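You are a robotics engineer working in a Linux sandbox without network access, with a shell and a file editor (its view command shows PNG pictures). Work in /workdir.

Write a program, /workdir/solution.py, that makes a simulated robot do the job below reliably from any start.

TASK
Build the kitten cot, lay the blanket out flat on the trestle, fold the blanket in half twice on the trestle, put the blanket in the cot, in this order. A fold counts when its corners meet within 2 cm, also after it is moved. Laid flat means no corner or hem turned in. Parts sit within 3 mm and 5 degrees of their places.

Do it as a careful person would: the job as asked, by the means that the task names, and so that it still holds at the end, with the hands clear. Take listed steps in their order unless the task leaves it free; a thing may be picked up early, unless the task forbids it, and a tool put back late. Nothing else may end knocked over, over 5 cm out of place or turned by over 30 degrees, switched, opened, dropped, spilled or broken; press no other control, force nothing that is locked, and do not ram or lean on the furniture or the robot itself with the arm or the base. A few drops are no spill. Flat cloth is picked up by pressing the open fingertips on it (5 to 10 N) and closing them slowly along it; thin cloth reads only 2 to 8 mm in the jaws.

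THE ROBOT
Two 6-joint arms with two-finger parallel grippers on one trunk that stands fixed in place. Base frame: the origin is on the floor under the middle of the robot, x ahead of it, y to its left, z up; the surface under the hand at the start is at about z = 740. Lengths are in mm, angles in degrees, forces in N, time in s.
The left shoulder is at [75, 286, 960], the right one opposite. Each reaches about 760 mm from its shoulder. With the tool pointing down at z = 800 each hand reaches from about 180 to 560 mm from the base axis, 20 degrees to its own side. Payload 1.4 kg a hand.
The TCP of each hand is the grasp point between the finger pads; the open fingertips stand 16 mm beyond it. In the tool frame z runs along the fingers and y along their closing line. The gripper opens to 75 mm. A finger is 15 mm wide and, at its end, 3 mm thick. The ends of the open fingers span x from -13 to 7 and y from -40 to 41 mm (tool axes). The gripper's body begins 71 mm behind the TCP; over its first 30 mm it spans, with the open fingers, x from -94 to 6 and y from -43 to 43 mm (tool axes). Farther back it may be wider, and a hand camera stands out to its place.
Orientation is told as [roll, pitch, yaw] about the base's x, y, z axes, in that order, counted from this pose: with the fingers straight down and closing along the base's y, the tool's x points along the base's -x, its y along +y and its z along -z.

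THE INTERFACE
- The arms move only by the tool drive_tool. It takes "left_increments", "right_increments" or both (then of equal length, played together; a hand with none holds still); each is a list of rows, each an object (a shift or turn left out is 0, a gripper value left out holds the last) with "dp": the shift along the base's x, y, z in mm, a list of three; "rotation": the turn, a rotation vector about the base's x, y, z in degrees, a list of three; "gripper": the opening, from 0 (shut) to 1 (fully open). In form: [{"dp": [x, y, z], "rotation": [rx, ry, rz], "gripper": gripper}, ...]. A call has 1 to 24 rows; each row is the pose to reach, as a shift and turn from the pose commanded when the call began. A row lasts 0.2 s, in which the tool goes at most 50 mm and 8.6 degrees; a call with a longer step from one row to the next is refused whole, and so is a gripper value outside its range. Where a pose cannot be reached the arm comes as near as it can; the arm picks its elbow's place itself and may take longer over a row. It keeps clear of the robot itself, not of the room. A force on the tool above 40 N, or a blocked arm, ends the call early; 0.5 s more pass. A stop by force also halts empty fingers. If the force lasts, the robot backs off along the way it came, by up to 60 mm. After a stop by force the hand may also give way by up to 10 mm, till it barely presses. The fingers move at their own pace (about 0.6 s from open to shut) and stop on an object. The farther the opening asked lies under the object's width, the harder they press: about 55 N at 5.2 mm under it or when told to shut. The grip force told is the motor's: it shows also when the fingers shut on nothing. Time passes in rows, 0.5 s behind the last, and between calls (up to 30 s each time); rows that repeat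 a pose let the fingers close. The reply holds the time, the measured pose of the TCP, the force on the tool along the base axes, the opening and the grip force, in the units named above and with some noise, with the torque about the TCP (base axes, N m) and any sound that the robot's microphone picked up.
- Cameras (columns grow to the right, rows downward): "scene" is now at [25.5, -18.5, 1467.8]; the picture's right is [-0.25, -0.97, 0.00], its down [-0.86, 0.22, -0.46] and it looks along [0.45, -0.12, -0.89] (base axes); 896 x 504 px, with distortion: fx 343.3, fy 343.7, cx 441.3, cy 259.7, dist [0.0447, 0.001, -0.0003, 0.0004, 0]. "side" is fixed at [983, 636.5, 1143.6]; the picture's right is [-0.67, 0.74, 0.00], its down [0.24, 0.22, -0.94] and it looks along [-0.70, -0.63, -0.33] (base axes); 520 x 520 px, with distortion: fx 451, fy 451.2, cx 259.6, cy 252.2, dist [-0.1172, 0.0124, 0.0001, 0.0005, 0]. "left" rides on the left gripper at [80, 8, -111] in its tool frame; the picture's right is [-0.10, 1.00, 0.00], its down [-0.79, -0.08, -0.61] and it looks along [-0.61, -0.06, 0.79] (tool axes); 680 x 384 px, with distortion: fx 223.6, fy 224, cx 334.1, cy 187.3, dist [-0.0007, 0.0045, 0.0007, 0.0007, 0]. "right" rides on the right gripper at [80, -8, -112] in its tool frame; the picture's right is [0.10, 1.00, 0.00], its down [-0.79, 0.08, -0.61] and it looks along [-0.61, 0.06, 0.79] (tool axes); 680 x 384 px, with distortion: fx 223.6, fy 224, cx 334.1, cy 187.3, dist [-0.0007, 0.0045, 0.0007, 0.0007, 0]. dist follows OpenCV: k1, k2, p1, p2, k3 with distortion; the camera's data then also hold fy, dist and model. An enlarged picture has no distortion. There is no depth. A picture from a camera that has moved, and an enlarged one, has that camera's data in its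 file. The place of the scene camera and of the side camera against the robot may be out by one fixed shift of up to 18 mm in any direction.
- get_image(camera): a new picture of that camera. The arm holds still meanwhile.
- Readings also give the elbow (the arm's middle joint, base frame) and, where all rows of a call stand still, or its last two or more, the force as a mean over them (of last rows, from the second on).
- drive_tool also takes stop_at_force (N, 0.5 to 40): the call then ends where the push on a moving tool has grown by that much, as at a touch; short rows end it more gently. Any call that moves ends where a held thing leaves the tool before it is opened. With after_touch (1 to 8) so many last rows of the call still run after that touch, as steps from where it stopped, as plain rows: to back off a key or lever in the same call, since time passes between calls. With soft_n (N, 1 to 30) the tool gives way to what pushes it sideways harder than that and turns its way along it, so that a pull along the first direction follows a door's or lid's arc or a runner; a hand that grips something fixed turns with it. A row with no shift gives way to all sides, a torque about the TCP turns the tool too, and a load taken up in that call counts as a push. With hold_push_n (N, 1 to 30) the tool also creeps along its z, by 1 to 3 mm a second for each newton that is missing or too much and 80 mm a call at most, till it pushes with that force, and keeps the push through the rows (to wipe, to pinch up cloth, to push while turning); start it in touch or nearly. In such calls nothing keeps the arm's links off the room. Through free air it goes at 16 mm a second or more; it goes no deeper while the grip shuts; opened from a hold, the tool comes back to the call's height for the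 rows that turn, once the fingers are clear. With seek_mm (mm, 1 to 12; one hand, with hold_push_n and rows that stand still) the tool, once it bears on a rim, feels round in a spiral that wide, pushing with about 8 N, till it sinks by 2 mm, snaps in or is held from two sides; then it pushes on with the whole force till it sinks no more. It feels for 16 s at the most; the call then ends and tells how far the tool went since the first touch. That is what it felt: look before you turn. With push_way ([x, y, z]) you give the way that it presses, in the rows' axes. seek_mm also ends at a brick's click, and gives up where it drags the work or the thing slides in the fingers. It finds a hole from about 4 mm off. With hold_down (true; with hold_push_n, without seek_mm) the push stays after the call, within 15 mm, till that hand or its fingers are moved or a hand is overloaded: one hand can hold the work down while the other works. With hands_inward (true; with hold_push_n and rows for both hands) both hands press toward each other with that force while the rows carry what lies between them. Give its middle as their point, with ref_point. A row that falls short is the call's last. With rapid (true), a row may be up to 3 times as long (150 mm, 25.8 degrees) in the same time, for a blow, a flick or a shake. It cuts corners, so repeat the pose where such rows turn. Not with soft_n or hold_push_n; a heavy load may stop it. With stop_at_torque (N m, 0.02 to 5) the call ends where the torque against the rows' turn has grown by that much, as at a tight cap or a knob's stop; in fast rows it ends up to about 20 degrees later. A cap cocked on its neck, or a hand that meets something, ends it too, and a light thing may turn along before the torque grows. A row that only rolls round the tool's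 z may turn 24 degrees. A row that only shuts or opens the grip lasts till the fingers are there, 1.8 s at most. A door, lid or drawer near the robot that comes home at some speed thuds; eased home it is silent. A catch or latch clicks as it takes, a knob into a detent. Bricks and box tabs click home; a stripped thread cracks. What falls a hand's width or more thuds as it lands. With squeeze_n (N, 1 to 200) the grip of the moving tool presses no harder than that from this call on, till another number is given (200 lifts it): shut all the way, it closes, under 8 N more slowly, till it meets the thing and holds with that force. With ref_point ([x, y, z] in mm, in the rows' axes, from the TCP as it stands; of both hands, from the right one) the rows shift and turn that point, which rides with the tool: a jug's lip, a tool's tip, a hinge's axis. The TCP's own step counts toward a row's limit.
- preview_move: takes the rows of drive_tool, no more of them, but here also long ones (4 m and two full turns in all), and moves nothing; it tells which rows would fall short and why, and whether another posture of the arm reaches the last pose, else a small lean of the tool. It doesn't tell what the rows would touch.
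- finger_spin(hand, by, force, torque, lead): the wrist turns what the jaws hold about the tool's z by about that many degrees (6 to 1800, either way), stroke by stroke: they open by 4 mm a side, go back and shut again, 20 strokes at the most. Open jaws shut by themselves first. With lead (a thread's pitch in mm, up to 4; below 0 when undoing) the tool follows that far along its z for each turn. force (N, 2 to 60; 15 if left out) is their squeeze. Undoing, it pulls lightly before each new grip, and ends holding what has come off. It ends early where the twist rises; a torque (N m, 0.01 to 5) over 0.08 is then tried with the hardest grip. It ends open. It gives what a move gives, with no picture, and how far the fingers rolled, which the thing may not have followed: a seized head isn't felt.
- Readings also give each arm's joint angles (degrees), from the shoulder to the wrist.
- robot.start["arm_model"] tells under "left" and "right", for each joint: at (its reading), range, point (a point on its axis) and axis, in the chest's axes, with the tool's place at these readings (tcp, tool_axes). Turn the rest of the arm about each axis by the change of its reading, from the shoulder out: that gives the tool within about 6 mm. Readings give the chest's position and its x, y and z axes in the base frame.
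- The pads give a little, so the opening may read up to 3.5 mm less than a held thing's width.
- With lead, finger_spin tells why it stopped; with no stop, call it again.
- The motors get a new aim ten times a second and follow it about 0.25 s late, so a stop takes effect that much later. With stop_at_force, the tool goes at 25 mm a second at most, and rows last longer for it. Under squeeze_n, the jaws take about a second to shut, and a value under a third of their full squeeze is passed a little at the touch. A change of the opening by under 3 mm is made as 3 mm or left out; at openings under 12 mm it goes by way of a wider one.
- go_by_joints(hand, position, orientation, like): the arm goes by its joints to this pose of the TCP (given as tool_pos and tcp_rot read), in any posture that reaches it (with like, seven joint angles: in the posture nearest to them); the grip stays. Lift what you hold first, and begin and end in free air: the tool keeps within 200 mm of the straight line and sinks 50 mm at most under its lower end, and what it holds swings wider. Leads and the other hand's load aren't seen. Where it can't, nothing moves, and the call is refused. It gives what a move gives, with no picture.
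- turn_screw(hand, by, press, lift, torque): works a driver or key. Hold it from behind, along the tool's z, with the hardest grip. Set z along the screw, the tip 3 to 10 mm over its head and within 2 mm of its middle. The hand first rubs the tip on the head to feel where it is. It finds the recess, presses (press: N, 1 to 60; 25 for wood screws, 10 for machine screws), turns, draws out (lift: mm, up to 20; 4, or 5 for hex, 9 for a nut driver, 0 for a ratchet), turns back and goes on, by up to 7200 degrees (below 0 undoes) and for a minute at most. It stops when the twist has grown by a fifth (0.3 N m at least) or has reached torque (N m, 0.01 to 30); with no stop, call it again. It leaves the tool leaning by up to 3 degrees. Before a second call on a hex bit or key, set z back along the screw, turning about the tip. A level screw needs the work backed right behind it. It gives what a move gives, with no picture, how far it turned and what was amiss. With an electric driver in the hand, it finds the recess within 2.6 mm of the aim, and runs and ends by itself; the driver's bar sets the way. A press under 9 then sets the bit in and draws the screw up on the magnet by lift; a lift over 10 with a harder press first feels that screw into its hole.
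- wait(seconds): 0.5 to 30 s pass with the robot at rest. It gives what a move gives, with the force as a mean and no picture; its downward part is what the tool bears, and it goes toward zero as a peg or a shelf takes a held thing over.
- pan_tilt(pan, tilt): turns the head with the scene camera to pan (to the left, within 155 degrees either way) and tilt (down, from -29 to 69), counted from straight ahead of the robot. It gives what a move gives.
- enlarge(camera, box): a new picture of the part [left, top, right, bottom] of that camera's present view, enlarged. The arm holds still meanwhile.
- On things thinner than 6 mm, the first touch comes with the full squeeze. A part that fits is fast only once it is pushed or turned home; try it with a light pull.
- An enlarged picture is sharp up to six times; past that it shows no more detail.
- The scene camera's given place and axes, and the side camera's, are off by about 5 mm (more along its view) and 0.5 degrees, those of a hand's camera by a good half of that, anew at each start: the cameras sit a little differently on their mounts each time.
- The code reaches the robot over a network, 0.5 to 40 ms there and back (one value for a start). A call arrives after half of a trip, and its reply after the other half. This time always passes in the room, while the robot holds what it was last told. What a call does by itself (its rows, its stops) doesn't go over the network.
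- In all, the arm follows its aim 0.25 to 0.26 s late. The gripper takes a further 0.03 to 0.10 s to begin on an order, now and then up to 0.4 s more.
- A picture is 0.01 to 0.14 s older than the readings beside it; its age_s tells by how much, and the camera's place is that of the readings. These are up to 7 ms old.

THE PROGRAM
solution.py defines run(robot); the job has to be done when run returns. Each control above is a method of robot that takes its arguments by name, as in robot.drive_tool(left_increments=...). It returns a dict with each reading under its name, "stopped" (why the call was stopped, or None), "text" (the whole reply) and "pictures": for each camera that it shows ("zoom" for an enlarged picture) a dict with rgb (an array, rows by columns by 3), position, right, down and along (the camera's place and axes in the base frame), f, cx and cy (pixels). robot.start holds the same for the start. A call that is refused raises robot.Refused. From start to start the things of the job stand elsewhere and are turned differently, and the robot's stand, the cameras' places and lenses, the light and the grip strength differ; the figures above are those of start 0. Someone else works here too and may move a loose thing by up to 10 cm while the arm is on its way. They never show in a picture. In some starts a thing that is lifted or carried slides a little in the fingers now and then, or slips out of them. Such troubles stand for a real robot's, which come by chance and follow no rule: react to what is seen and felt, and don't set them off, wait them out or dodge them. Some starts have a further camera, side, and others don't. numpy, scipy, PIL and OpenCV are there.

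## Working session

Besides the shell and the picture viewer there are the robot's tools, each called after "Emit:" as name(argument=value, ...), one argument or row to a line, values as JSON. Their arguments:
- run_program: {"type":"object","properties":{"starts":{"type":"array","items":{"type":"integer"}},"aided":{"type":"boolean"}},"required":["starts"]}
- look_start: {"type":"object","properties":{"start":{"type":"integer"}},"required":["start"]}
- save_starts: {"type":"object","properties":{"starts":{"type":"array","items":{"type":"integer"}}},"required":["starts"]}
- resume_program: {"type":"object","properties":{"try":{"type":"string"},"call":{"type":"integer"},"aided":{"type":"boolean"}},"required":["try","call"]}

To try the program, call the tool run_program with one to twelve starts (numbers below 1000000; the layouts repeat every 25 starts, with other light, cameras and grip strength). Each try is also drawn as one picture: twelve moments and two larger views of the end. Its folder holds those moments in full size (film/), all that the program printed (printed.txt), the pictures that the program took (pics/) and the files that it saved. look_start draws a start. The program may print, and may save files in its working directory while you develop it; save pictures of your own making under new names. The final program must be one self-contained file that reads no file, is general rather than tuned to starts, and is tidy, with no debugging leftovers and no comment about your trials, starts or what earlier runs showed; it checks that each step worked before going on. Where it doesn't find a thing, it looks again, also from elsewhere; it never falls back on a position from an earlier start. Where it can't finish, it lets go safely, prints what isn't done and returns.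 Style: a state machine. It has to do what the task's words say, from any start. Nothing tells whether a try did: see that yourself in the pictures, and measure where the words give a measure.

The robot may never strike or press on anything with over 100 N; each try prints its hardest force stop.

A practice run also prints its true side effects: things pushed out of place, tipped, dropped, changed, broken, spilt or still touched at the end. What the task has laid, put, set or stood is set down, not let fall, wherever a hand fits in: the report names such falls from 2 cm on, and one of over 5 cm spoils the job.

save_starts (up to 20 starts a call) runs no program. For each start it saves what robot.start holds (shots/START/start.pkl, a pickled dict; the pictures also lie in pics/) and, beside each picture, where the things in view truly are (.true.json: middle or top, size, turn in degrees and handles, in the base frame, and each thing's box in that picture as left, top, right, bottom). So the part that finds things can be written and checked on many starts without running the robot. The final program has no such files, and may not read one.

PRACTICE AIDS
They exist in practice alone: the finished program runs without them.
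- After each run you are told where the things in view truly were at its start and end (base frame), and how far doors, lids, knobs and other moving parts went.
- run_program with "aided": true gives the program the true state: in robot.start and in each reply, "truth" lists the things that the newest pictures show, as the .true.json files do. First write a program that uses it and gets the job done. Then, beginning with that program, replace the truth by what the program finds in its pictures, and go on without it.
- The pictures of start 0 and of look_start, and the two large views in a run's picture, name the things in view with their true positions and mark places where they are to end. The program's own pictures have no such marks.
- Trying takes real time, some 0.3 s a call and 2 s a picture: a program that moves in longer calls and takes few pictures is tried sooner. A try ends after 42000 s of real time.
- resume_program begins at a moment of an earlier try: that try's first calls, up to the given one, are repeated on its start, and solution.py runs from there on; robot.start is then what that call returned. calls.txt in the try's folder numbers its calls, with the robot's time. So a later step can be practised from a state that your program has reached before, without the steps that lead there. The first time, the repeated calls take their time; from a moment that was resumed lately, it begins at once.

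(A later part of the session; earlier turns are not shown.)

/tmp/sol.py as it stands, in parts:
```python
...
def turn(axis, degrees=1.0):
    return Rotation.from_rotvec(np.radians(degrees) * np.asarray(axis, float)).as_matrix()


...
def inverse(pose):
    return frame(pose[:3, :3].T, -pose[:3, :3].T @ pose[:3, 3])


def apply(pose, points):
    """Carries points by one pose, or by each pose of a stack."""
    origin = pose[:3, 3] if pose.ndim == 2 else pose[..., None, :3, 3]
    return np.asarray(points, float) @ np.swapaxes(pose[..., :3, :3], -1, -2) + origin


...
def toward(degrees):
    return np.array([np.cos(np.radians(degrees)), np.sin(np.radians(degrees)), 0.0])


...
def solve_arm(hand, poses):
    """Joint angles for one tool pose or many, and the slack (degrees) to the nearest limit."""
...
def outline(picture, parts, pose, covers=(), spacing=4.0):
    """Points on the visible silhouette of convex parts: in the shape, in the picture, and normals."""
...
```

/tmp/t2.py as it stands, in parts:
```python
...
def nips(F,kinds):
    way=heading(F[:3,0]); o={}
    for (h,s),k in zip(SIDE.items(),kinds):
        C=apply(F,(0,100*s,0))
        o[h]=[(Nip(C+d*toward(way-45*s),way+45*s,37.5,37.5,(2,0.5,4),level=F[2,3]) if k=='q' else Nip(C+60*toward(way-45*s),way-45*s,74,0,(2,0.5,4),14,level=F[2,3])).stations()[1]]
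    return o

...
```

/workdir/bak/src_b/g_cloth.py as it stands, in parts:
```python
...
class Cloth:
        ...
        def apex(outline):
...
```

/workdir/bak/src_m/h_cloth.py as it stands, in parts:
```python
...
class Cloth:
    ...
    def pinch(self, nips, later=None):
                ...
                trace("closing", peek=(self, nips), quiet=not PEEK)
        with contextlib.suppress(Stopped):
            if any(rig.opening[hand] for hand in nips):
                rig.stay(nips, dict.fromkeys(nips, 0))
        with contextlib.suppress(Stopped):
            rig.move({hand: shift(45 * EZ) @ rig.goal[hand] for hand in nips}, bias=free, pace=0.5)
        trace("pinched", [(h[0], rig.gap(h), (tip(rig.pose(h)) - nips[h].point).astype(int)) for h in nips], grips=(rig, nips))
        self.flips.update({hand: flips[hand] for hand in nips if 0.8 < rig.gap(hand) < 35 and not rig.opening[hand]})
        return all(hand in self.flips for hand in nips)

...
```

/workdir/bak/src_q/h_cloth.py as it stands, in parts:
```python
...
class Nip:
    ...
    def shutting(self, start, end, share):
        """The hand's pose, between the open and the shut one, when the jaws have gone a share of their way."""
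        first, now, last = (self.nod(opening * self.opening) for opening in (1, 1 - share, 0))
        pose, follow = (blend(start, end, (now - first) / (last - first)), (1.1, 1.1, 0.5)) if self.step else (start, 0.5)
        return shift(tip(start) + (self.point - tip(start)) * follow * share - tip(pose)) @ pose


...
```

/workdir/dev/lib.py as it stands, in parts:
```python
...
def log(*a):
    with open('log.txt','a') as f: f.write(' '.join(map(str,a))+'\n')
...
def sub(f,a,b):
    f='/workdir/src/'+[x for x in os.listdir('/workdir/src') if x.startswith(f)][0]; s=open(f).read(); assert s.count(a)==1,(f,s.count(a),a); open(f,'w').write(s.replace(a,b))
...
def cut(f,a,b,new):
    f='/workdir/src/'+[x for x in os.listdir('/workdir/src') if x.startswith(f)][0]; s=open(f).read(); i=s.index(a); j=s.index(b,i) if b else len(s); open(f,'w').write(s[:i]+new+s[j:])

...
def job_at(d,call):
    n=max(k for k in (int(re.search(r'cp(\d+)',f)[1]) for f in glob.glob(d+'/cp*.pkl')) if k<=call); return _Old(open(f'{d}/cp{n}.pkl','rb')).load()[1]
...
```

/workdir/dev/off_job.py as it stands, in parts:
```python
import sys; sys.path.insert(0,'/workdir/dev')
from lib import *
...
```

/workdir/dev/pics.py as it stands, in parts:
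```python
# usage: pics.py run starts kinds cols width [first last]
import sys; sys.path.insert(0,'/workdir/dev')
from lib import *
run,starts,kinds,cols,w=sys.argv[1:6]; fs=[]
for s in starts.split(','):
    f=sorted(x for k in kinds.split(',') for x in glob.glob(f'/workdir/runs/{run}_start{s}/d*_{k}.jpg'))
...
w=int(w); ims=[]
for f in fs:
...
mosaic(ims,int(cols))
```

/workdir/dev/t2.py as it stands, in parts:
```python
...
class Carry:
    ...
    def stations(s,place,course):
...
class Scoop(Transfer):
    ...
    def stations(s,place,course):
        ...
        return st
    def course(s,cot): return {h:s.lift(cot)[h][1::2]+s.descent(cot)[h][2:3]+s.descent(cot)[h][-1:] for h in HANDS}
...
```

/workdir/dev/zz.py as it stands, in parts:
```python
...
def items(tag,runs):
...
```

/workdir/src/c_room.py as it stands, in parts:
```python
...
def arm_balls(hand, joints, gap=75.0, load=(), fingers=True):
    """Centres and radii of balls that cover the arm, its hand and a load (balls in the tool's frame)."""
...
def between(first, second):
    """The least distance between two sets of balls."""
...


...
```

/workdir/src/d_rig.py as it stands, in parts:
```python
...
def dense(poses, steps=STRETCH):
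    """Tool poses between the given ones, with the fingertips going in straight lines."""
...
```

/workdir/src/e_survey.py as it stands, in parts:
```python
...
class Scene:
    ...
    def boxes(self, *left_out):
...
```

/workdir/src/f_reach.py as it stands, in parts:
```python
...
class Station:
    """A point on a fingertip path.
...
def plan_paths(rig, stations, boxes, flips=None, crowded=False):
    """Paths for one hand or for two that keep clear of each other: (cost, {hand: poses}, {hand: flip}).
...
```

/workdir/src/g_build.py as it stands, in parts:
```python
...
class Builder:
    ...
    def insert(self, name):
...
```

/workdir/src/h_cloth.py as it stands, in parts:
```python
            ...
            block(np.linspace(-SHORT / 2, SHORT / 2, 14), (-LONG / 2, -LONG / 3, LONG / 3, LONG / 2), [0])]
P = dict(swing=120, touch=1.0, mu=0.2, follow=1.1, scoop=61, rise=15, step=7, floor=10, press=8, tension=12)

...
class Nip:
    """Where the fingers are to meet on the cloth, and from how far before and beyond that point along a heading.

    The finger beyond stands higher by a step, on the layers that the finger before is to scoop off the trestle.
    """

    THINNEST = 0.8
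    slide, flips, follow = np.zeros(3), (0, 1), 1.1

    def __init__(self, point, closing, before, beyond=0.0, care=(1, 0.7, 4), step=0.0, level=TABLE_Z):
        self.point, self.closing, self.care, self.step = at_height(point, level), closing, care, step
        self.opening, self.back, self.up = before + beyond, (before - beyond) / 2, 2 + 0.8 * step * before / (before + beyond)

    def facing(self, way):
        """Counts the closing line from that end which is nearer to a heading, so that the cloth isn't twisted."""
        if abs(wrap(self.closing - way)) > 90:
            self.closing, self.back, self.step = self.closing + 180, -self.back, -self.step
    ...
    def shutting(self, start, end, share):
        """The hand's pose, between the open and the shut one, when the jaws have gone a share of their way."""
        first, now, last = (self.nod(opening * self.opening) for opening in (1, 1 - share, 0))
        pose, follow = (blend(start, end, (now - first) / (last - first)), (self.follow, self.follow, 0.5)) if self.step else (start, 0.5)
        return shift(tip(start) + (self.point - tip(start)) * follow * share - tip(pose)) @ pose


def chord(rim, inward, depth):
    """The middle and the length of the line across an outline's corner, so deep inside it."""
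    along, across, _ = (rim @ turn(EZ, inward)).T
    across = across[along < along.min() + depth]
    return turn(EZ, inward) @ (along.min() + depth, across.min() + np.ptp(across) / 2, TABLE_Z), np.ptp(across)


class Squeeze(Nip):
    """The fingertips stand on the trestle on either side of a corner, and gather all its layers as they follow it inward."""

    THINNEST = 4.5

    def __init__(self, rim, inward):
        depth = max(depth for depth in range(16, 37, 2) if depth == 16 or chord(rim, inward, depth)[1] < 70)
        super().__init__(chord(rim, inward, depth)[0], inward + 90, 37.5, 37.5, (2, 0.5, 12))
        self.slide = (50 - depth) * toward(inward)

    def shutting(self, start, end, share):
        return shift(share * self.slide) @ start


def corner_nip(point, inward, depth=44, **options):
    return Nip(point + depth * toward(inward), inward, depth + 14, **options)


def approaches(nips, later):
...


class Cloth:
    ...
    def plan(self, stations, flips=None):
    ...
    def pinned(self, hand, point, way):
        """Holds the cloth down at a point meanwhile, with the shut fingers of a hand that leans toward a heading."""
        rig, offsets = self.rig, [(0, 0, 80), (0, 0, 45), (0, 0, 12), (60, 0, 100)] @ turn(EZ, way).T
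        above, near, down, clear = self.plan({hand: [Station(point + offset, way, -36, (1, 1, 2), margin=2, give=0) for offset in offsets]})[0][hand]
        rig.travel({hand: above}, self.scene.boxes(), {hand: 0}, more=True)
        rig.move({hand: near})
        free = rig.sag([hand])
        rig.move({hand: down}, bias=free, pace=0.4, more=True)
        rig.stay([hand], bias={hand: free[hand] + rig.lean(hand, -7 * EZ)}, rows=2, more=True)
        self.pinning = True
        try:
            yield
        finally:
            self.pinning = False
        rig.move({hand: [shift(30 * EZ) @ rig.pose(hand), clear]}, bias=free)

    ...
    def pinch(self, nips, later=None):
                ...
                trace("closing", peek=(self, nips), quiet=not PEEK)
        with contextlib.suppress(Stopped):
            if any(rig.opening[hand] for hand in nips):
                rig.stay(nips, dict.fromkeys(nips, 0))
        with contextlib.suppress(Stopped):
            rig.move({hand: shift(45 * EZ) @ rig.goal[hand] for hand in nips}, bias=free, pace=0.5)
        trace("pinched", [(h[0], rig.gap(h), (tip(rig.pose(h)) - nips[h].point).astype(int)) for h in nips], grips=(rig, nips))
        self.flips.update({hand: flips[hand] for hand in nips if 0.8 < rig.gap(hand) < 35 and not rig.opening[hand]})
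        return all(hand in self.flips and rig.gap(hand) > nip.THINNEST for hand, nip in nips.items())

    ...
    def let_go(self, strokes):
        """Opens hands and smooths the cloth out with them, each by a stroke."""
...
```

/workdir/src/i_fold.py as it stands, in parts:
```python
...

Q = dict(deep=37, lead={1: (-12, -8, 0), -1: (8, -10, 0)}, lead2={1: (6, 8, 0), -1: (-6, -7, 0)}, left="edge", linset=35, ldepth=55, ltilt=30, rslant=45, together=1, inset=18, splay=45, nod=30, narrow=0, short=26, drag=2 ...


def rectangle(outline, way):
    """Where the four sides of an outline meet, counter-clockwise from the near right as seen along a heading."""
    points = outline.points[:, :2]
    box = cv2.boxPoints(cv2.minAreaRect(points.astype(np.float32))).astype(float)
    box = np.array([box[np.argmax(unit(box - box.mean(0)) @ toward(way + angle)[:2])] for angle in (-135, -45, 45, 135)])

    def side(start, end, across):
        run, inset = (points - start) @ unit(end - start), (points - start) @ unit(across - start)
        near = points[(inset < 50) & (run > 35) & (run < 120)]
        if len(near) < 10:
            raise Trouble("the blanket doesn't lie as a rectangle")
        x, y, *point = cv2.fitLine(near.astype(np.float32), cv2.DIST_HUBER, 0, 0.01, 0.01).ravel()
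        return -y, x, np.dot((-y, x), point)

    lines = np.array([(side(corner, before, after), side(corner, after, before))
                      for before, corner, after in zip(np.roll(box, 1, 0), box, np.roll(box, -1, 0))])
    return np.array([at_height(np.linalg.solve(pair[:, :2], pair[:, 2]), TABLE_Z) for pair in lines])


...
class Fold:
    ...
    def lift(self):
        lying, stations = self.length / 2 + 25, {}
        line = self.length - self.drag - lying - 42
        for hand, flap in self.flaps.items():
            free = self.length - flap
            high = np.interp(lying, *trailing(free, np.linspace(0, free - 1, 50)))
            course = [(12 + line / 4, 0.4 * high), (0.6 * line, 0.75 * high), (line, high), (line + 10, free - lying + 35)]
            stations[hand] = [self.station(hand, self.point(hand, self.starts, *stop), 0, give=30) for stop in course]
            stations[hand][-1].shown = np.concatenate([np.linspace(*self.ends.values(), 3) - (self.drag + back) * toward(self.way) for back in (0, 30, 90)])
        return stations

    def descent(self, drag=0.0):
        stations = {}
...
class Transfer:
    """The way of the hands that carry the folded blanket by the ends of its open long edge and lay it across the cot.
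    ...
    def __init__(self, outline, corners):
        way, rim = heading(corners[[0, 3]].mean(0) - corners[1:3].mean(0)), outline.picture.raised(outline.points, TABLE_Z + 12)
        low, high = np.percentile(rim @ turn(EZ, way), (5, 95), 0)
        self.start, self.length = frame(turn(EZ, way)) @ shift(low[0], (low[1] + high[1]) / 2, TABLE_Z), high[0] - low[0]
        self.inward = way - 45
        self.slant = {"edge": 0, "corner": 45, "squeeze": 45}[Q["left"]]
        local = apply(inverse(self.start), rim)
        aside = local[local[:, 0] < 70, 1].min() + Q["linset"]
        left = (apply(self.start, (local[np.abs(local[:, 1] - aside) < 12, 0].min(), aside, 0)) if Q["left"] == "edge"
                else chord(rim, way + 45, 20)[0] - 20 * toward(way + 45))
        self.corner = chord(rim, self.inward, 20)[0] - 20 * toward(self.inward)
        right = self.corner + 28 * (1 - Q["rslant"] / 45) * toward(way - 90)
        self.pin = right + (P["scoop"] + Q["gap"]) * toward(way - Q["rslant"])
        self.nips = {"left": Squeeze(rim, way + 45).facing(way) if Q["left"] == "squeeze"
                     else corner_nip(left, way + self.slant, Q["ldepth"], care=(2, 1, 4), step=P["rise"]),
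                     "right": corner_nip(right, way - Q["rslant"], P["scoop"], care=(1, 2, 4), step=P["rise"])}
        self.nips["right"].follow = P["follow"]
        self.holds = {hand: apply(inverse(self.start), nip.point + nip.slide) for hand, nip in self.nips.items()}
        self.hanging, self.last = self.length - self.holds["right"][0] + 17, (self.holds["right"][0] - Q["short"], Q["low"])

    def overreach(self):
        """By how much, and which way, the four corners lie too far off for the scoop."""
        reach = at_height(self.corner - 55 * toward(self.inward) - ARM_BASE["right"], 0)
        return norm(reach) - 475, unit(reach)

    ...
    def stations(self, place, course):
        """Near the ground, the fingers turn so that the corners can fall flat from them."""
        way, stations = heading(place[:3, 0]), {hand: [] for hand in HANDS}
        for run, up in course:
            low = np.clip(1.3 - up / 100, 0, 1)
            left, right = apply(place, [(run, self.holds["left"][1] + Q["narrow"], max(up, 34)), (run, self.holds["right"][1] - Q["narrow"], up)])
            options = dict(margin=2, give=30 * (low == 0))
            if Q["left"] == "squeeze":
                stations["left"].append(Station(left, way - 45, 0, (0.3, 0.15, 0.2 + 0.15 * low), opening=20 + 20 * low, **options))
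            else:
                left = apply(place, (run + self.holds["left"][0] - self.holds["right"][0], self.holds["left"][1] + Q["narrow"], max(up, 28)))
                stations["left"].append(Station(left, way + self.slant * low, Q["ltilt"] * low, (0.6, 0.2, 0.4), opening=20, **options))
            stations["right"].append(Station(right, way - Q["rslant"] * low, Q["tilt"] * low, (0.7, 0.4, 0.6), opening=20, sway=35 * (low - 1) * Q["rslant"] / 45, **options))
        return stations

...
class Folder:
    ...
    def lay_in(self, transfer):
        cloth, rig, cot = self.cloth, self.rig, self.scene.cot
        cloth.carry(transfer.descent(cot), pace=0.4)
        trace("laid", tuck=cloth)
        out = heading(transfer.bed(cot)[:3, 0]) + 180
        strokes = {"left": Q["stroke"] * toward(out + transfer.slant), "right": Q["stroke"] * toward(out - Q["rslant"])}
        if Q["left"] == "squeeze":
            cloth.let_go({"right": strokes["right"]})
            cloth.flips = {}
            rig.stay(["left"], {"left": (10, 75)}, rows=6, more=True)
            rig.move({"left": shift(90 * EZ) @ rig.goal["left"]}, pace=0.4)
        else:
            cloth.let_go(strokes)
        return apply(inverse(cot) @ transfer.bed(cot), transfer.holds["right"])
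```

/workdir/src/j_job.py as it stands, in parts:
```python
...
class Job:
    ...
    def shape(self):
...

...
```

```bash
cd /workdir && cp -r src bak/src_t && cat > /tmp/e.py <<'E'
import sys; sys.path.insert(0,'/workdir/dev')
from lib import *
cut('h','class Squeeze','def corner_nip','')
cut('h','def chord','def corner_nip','''def apex(rim, inward):
    """The middle of the tips that stick out at a corner of an outline."""
    along, across, _ = (rim @ turn(EZ, inward)).T
    across = across[along < along.min() + 20]
    return turn(EZ, inward) @ (along.min(), across.min() + np.ptp(across) / 2, TABLE_Z)


''')
sub('h','''    THINNEST = 0.8
    slide, flips, follow = np.zeros(3), (0, 1), 1.1
''','''    flips = 0, 1
''')
sub('h','(self.follow, self.follow, 0.5)','(1.1, 1.1, 0.5)')
sub('h','return all(hand in self.flips and rig.gap(hand) > nip.THINNEST for hand, nip in nips.items())','return all(hand in self.flips for hand in nips)')
sub('h','follow=1.1, ','pin=-50, ')
sub('h','Station(point + offset, way, -36,','Station(point + offset, way, P["pin"],')
cut('i','        self.inward = way - 45\n','    def overreach','''        self.inward, self.slants = way - 45, {"left": 45, "right": -Q["rslant"]}
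        self.corner = apex(rim, self.inward)
        right = self.corner + 16 * toward(way - 90)
        self.pin = right + (P["scoop"] + Q["gap"]) * toward(way + self.slants["right"])
        self.nips = {"left": corner_nip(apex(rim, way + 45), way + self.slants["left"], Q["ldepth"], care=(2, 1, 4), step=P["rise"]),
                     "right": corner_nip(right, way + self.slants["right"], P["scoop"], care=(1, 2, 4), step=P["rise"])}
        self.holds = {hand: apply(inverse(self.start), nip.point) for hand, nip in self.nips.items()}
        self.hanging, self.last = self.length - self.holds["right"][0] + 17, (self.holds["right"][0] - Q["short"], Q["low"])

''')
cut('i','            left, right = apply(place, [(run, self.holds["left"][1] + Q["narrow"]','        return stations\n\n    def peel','''            left, right = (apply(place, hold + (run - self.holds["right"][0], 0, up)) for hold in self.holds.values())
            options = dict(nod=Q["tilt"] * low, opening=20, margin=2, give=30 * (low == 0))
            stations["left"].append(Station(left + max(28 - up, 0) * EZ, way + self.slants["left"] * low, care=(0.6, 0.2, 0.4), **options))
            stations["right"].append(Station(right, way + self.slants["right"] * low, care=(0.7, 0.4, 0.6), sway=15 * (low - 1), **options))
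''')
cut('i','        strokes = {"left": Q["stroke"]','        return apply(inverse(cot)','''        cloth.let_go({hand: Q["stroke"] * toward(out + slant) for hand, slant in transfer.slants.items()})
''')
cut('i','Q = dict','\n\n\ndef rectangle','Q = dict(deep=43, lead={1: (-13, -11, 0), -1: (7, -13, 0)}, lead2={1: (8, 2, 0), -1: (-6, -15, 0)}, ldepth=55, rslant=20, inset=18, splay=45, nod=30, short=26, drag=20, low=22, aside=3, gap=36, tilt=30, stroke=15)')
E
python3 /tmp/e.py; grep -n "THINNEST\|\.slide\b\|chord" src/*.py dev/lib.py dev/t2.py; cat dev/off_job.py; cat > /tmp/g.py <<'E'
import sys; sys.path.insert(0,'/workdir/dev')
from lib import *
keep=np.ones(34,bool); keep[[20,21,27,28]]=False
for d in sorted(glob.glob(f'runs/125_*'))+sorted(glob.glob(f'runs/123_*')):
  for n in re.findall(r'\[(\d+) .*STATE TUCK_IN',open(d+'/log.txt').read())[:1]:
    j=job_at(d,int(n)); c=j.cloth; tr=Transfer(*j.shape()); boxes=j.scene.boxes('table','blanket'); cost,paths,flips=plan_paths(c.rig,approaches(tr.nips,tr.course(j.scene.cot)),boxes)
    if not paths: print(d,'no plan'); continue
    R=arm_balls('right',solve_arm('right',dense(paths['right'][:2],4))[0],75); out=[]
    for nod in (-36,-50):
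      for flip in (0,1):
        offs=[(0, 0, 80), (0, 0, 45), (0, 0, 12), (60, 0, 100)] @ turn(EZ, tr.inward).T
        k,p,_=plan_paths(c.rig,{'left':[Station(tr.pin+o,tr.inward,nod,(1,1,2),margin=2,give=0,flips=(flip,)) for o in offs]},boxes)
        if p: L=arm_balls('left',solve_arm('left',p['left'][2])[0],0); out.append(f"{nod},{flip}: c{k:.1f} g{between((L[0][keep],L[1][keep]),(R[0][:,keep],R[1][keep])).min():.0f}")
    print(d[5:],round(cost),flips['right'],*out,sep=' | ')
E
python3 /tmp/g.py
```

```text
src/i_fold.py:107:            end = apply(self.slide(hand, outline, 18), self.ends[hand])
src/i_fold.py:117:                slides[hand] = self.slide(hand, outline, self.drag)
dev/t2.py:92:        super().__init__(corner+((75*np.cos(np.radians(G['nod']))-G['margin'])*toward(inward)-G['lat']*toward(inward+90)),inward,75,care=(1,G['sway'],4),step=G['step']); s.slide=G['push']*toward(inward); s.up=75*np.sin(np.radians(s.nod(75)))-1
dev/t2.py:94:        st=super().stations(); st[2].point=s.point+s.slide+12*EZ; st[0].point=st[1].point+70*EZ
dev/t2.py:106:    n=Shove(corner,inward); pt=n.point+n.slide+G['gap']*toward(inward); d=np.r_[G['drag'],0]
import sys; sys.path.insert(0,'/workdir/dev')
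from lib import *
import lib
from lib import _Old
Outline.follow=lambda s,o,p,g:g
lib.trace=lambda *a,**k:None; _s=lib.sample; lib.sample=lambda i,p:_s(i,p)*(sys._getframe(1).f_code.co_name!="tuck_in")
_pp=lib.plan_paths
def pp(rig,st,*a):
    r=_pp(rig,st,*a); print('  plan',len(min(st.values(),key=len)),round(r[0],1),*[(h[0],r[2][h],tip(p[-1]).astype(int).tolist(),p[-1][:3,2].round(1).tolist(),[int(wrap(heading(q[:3,1])+180*r[2][h]-x.closing)) for q,x in zip(p,st[h])],solve_arm(h,p)[0][:,5].astype(int).tolist()) for h,p in r[1].items()]); return r
lib.plan_paths=pp
setq(eval(os.environ.get("SET","{}")))
for s in sys.argv[3:]:
  d=f'runs/{sys.argv[1]}_start{s}'; T=open(d+'/log.txt').read()
  for name in sys.argv[2].split(','):
    call=re.search(r'STATE '+name+r'.*',T); call=re.findall(r'checkpoint (\d+)',T[:call.start()])[-1]
    g,j,st=_Old(open(f'{d}/cp{call}.pkl','rb')).load(); print(s,st.name,call)
    r=Ideal(); r.P=dict(g.sent); g.robot=r; c=j.cloth; c.pinning=False; o=j.outline=Outline(j.outline.picture,j.scene.on_table); c.look=lambda *a:o; g.close_up=lambda *a:o.picture; t=time.time()
    try:
        if name=='DRAW_COT_NEAR':
            if os.environ.get('B'): j.scene.seated=list(BOARDS)
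            tr=Transfer(*j.shape()); e,a=tr.overreach(); print('  over',e); j.folder.draw_near(tr); o.points=o.points-max(e,0)*a; j.scene.expect_blanket(o.points); j.scene.find_cot=lambda:0; j.builder.steer_cot=lambda goal,t:j.scene.expect_cot(goal); j.draw_cot_near(); tr=Transfer(*j.shape())
            print('  cot',j.scene.cot[:2,3],heading(j.scene.cot[:3,1]),tr.strain(j.scene.cot),tr.length,tr.holds,[norm(n.slide) for n in tr.nips.values()]); j.tuck_in()
        else: getattr(j,name.lower())()
    except Trouble as e: print(e,[(t.name,t.lineno) for t in traceback.extract_tb(e.__traceback__)[1:]])
125_start10 | 18 | 0 | -36,0: c0.5 g0 | -36,1: c1.1 g34 | -50,0: c1.7 g23 | -50,1: c3.9 g38
125_start104 | 23 | 0 | -36,0: c0.4 g-2 | -36,1: c0.5 g34 | -50,0: c0.5 g20 | -50,1: c1.3 g40
125_start117 | 23 | 0 | -36,0: c0.4 g2 | -36,1: c0.5 g35 | -50,0: c0.6 g24 | -50,1: c0.7 g43
125_start120 | 26 | 0 | -36,0: c0.4 g-2 | -36,1: c0.7 g34 | -50,0: c0.5 g20 | -50,1: c0.9 g43
125_start122 | 22 | 0 | -36,0: c0.5 g2 | -36,1: c0.5 g35 | -50,0: c0.9 g24 | -50,1: c1.6 g41
125_start15 | 24 | 0 | -36,0: c0.4 g2 | -36,1: c0.5 g35 | -50,0: c0.5 g24 | -50,1: c1.2 g41
125_start16 | 22 | 0 | -36,0: c0.4 g6 | -36,1: c0.5 g35 | -50,0: c0.5 g24 | -50,1: c1.1 g43
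125_start18 | 23 | 0 | -36,0: c0.5 g2 | -36,1: c0.5 g35 | -50,0: c0.7 g24 | -50,1: c1.4 g41
125_start19 | 23 | 0 | -36,0: c0.4 g2 | -36,1: c0.5 g35 | -50,0: c0.5 g24 | -50,1: c1.2 g41
125_start21 | 21 | 0 | -36,0: c0.4 g-2 | -36,1: c0.5 g34 | -50,0: c0.8 g20 | -50,1: c1.4 g40
runs/125_start24 no plan
123_start1 | 19 | 0 | -36,0: c0.6 g2 | -36,1: c1.3 g35 | -50,0: c1.6 g24 | -50,1: c4.0 g41
123_start11 | 23 | 0 | -36,0: c0.4 g2 | -36,1: c0.5 g35 | -50,0: c0.5 g24 | -50,1: c0.7 g43
123_start12 | 21 | 0 | -36,0: c0.5 g2 | -36,1: c0.6 g35 | -50,0: c0.7 g24 | -50,1: c1.5 g41
123_start13 | 19 | 0 | -36,0: c0.5 g0 | -36,1: c0.6 g34 | -50,0: c1.2 g23 | -50,1: c2.5 g41
123_start14 | 22 | 0 | -36,0: c0.4 g-2 | -36,1: c0.4 g34 | -50,0: c0.5 g20 | -50,1: c0.4 g43
123_start2 | 20 | 0 | -36,0: c0.5 g6 | -36,1: c0.6 g35 | -50,0: c1.2 g24 | -50,1: c1.8 g41
123_start5 | 20 | 0 | -36,0: c0.5 g0 | -36,1: c0.6 g34 | -50,0: c1.1 g23 | -50,1: c1.6 g41
123_start7 | 21 | 0 | -36,0: c0.4 g2 | -36,1: c0.5 g35 | -50,0: c0.6 g24 | -50,1: c1.2 g41
123_start9 | 21 | 0 | -36,0: c0.4 g-2 | -36,1: c0.5 g34 | -50,0: c0.6 g20 | -50,1: c1.2 g40
```

```bash
cd /workdir && cat > /tmp/e.py <<'E'
import sys; sys.path.insert(0,'/workdir/dev')
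from lib import *
sub('h','pin=-50, ','')
sub('h','''        above, near, down, clear = self.plan({hand: [Station(point + offset, way, P["pin"], (1, 1, 2), margin=2, give=0) for offset in offsets]})[0][hand]
''','''        stations = [Station(point + offset, way, -36, (1, 1, 2), margin=2, give=0, flips=(1,)) for offset in offsets]
        above, near, down, clear = self.plan({hand: stations})[0][hand]
''')
E
python3 /tmp/e.py; grep -v "^checkpoint\|follow\|flap\|zoom" runs/125_start24/log.txt | cut -c1-230 | sed -n '1,8p;60,125p'; rm -f /tmp/m.png; python3 dev/pics.py 125 24 blanket 6 320
```

```text
[3 t=5.1 r=5] STATE MAKE_ROOM 
[4 t=5.1 r=6] cot [ 378.1 -510.   740. ] -89.73 0.98 
[4 t=5.1 r=7] spot [ 401.9 -158.5  740. ] -0.04 [74.1  5.1  9.5 29.5] 5 
[4 t=5.1 r=7] nudge left -170.00 [579.2 -24.6 740.5] [611.9  -7.9 740.5] -84.56 
[11 t=26.3 r=25] leaflet [613.8 -10.2 740. ] -85.68 0.74 0.53 
[11 t=26.3 r=26] drag right 1.88 [ 379.2 -368.4  790. ] [ 0.2  0.  -1. ] to [ 378.3 -617.3  740. ] -89.98 
[13 t=30.6 r=30] cot [ 378.  -509.8  740. ] -89.78 0.97 
[15 t=33.8 r=33] took right 11.80 [ 0.2 -1.3 -0.7] 
[125 t=269.9 r=994] pressed [(array([ 1.4, -0.6,  1.4]), array([-0.5, -0.2, -0.9])), (array([0.1, 1.6, 2. ]), array([ 0. , -0.4, -0.9]))] 
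[129 t=273.6 r=1014] pinched [('l', 3.1, array([-7, 10, 42])), ('r', 6.1, array([-17,  -2,  42]))] CORNER [[-22, -16, -10]] CORNER [[-27, -3, -6]] d017_pinched.jpg
[131 t=275.6 r=1024] blanket 0.76 TRUE [[524, -442, 743], [167, -418, 769], [177, 73, 772], [540, 75, 743]] 0.95 d018_blanket.jpg
   # 132 drive_tool 278.4 ['stopped in row 7 (left hand): the held thing left the tool; the commanded pose is now the measured one']
[133 t=279.1 r=1039] stand left True (np.float64(0.10000000000000853), np.float64(0.0)) 
[134 t=279.8 r=1041] stand right True (np.float64(0.0), np.float64(0.0)) 
Could not fold the blanket in half: stopped in row 7 (left hand): the held thing left the tool; the commanded pose is now the measured one.
TROUBLE stopped in row 7 (left hand): the held thing left the tool; the commanded pose is now the measured one [('fold_once', 164), ('fold_once', 240), ('fold', 227), ('carry', 191), ('move', 163), ('play', 123), ('_send', 148)]
[139 t=292.1 r=1075] STATE INSPECT 
[141 t=294.1 r=1077] blanket 0.71 TRUE [[525, -442, 743], [264, -264, 746], [144, 53, 753], [538, 75, 743]] 0.71 d019_blanket.jpg
FOLDV {'swing': 0}
[141 t=294.1 r=1077] STATE SPREAD 
[144 t=302.9 r=1087] pressed [(array([-1.2,  0.2, -0.4]), array([ 0.3, -0.2, -0.9])), (array([0.6, 1.2, 1.1]), array([ 0.,  0., -1.]))] 
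[148 t=307.3 r=1105] pinched [('l', 3.1, array([ 5, 10, 38])), ('r', 2.4, array([ 9, -6, 37]))] CORNER [[0, 17, -2]] CORNER [[-11, 7, 0]] d020_pinched.jpg
[150 t=312.3 r=1127] taut 506.69 481.97 
[155 t=330.2 r=1202] laid [array([248,  75, 754]), array([ 244, -402,  751])] 200.00 [array([200, 246, 392]), array([ 199, -246,  392])] 
[156 t=330.2 r=1202] blanket 0.71 TRUE [[252, -423, 754], [602, -411, 743], [563, 104, 743], [255, 58, 750]] 0.89 d021_blanket.jpg
[158 t=339.3 r=1240] STATE INSPECT 
[160 t=341.6 r=1244] blanket 0.92 TRUE [[253, -421, 771], [602, -411, 743], [563, 104, 743], [274, 86, 756]] 0.90 d022_blanket.jpg
[160 t=341.6 r=1244] misfit [365.4 515.8 337.3 518.4] 12.21 [1.1 2.6 1.3 4.1] 
FOLDV {'swing': 140}
[160 t=341.6 r=1244] STATE SPREAD 
[162 t=347.5 r=1252] pressed [(array([-2. ,  0.7, -1.1]), array([ 0.2, -0.1, -1. ])), (array([0.4, 1.2, 1.5]), array([ 0.3,  0.2, -0.9]))] 
[166 t=351.3 r=1272] pinched [('l', 3.1, array([ 4,  8, 41])), ('r', 5.0, array([ 5, -6, 39]))] CORNER [[2, 14, 0]] CORNER [[-8, -1, -3]] d023_pinched.jpg
[168 t=356.4 r=1292] taut 503.49 471.14 
[173 t=374.2 r=1371] laid [array([247,  68, 755]), array([ 238, -395,  749])] 200.00 [array([200, 241, 387]), array([ 199, -241,  387])] 
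[174 t=374.2 r=1372] blanket 0.73 TRUE [[594, -437, 743], [246, -406, 745], [254, 53, 754], [595, 80, 743]] 0.90 d024_blanket.jpg
[176 t=378.7 r=1389] STATE INSPECT 
[178 t=380.9 r=1392] blanket 1.02 TRUE [[595, -437, 743], [204, -417, 757], [213, 84, 743], [596, 80, 743]] 0.99 d025_blanket.jpg
[178 t=380.9 r=1392] misfit [394.8 517.7 391.2 513. ] 6.99 [6.5 3.4 3.6 4.8] 
FOLD0 [394 517 391 513] [12  1  3  4] [17  3  3  3] 0.99
[178 t=380.9 r=1392] STATE FOLD_ONCE 
[178 t=380.9 r=1392] fold {'left': 1, 'right': -1} {'left': array([592.1,  91.1, 740. ]), 'right': array([ 589.4, -426.5,  740. ])} 
[181 t=390.0 r=1404] pressed [(array([ 1.4, -0.2,  1.7]), array([-0.4, -0.2, -0.9])), (array([-0.6,  2.1,  1.8]), array([ 0. , -0.4, -0.9]))] 
[185 t=393.7 r=1425] pinched [('l', 2.5, array([-7, 10, 42])), ('r', 6.5, array([-15,  -2,  44]))] CORNER [[5, -12, 11]] CORNER [[-9, -14, -4]] d026_pinched.jpg
[187 t=395.5 r=1435] blanket 0.88 TRUE [[549, -441, 743], [208, -417, 758], [201, 63, 767], [561, 75, 743]] 0.97 d027_blanket.jpg
[189 t=399.3 r=1455] blanket 0.65 TRUE [[505, -426, 743], [249, -413, 890], [246, 55, 912], [500, 86, 743]] 0.72 d028_blanket.jpg
[193 t=406.8 r=1493] eased [-0.6 12.5  0.1] 
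[195 t=407.6 r=1499] stage l tip [-45, -25, 17] off [1, -1, 0] z [-0.1 -0.4 -0.9] C [[9, 5, 3], [-25, -33, 8]] r tip [-51, 25, 17] off [-1, 1, 0] z [-0.1 -0.2 -1. ] C [[-4, 12, 3], [-59, 24, 13]] d029_stage.jpg
[197 t=416.8 r=1535] STATE INSPECT 
[199 t=418.6 r=1538] blanket 0.52 TRUE [[511, -425, 743], [515, -434, 757], [482, 43, 749], [499, 86, 743]] 0.51 d030_blanket.jpg
[199 t=418.6 r=1538] misfit [198.5 531.6 198.7 522. ] 7.44 [0.2 4.3 3.3 2.6] 
FOLD1 [198 531 198 522] A [42, -19, 9] B [9, 4, 17]
FOLDV {'deep': 43}
[201 t=418.6 r=1539] STATE FOLD_TWICE 
[201 t=418.6 r=1542] fold {'left': 1, 'right': -1} {'left': array([ 507.8, -423.8,  740. ]), 'right': array([ 319.6, -430.5,  740. ])} 
[204 t=431.8 r=1557] pressed [(array([-1.2,  0.9, -2. ]), array([ 0. , -0.2, -1. ])), (array([ 0.1, -1. ,  3.8]), array([ 0.2,  0.3, -0.9]))] 
[208 t=436.2 r=1582] pinched [('l', 2.9, array([-2,  1, 39])), ('r', 6.8, array([-12,   7,  39]))] CORNER [[1, 11, -1], [6, 26, -2]] CORNER [[112, 97, -1]] d032_pinched.jpg
[210 t=437.9 r=1593] blanket 0.05 TRUE [[503, -405, 743], [506, -413, 756], [482, 72, 757], [476, 85, 759]] 0.50 d033_blanket.jpg
[212 t=443.3 r=1625] blanket 0.36 TRUE [[477, -181, 743], [481, -188, 756], [355, 51, 849], [475, 130, 984]] 0.33 d034_blanket.jpg
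[216 t=452.9 r=1683] eased [3.1 0.1 0. ] 
[217 t=452.9 r=1684] stage l tip [-29, -17, 23] off [-2, 1, 0] z [ 0.6 -0.  -0.8] C [[-10, -12, 3], [-2, -7, 10], [-31, -18, 20]] r tip [-27, 45, 24] off [0, 2, 1] z [-0.4  0.1 -0.9] C [] d035_stage.jpg
[219 t=458.0 r=1710] STATE INSPECT 
[221 t=460.8 r=1713] blanket 0.27 TRUE [[479, -185, 743], [482, -192, 751], [371, -90, 754], [475, -181, 769]] 0.26 d036_blanket.jpg
[221 t=460.8 r=1713] misfit [202.8 261.9 209.9 255.4] 6.46 [1.9 7.3 0.8 7.5] 
FOLD2 [202 261 209 255] [7, 3, 11] [-99, -104, 14] [-4, -4, 29] max 150
[222 t=460.8 r=1714] STATE DRAW_COT_NEAR 
[223 t=460.8 r=1715] cot [ 379.  -610.6  740. ] -89.64 0.96 
[223 t=460.8 r=1715] astray 905.91 
[223 t=460.8 r=1715] drag right 31.94 [ 358.9 -469.3  790. ] [ 0.2  0.  -1. ] to [ 372.9 -360.   740. ] -93.92 
[227 t=471.5 r=1724] cot [ 379.5 -610.7  740. ] -89.80 0.96 
[229 t=474.7 r=1727] took right 11.80 [ 0.8 -2.2  0.7] 
[234 t=483.4 r=1740] cot [ 369.1 -357.9  740. ] -95.10 0.97 
[234 t=483.4 r=1740] astray 636.25 
[234 t=483.4 r=1741] drag right 31.53 [ 227.1 -487.3  790. ] [-0.2  0.  -1. ] to [ 380.7 -352.1  740. ] -94.07 
[236 t=486.6 r=1744] cot [ 369.2 -357.7  740. ] -95.00 0.95 
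```

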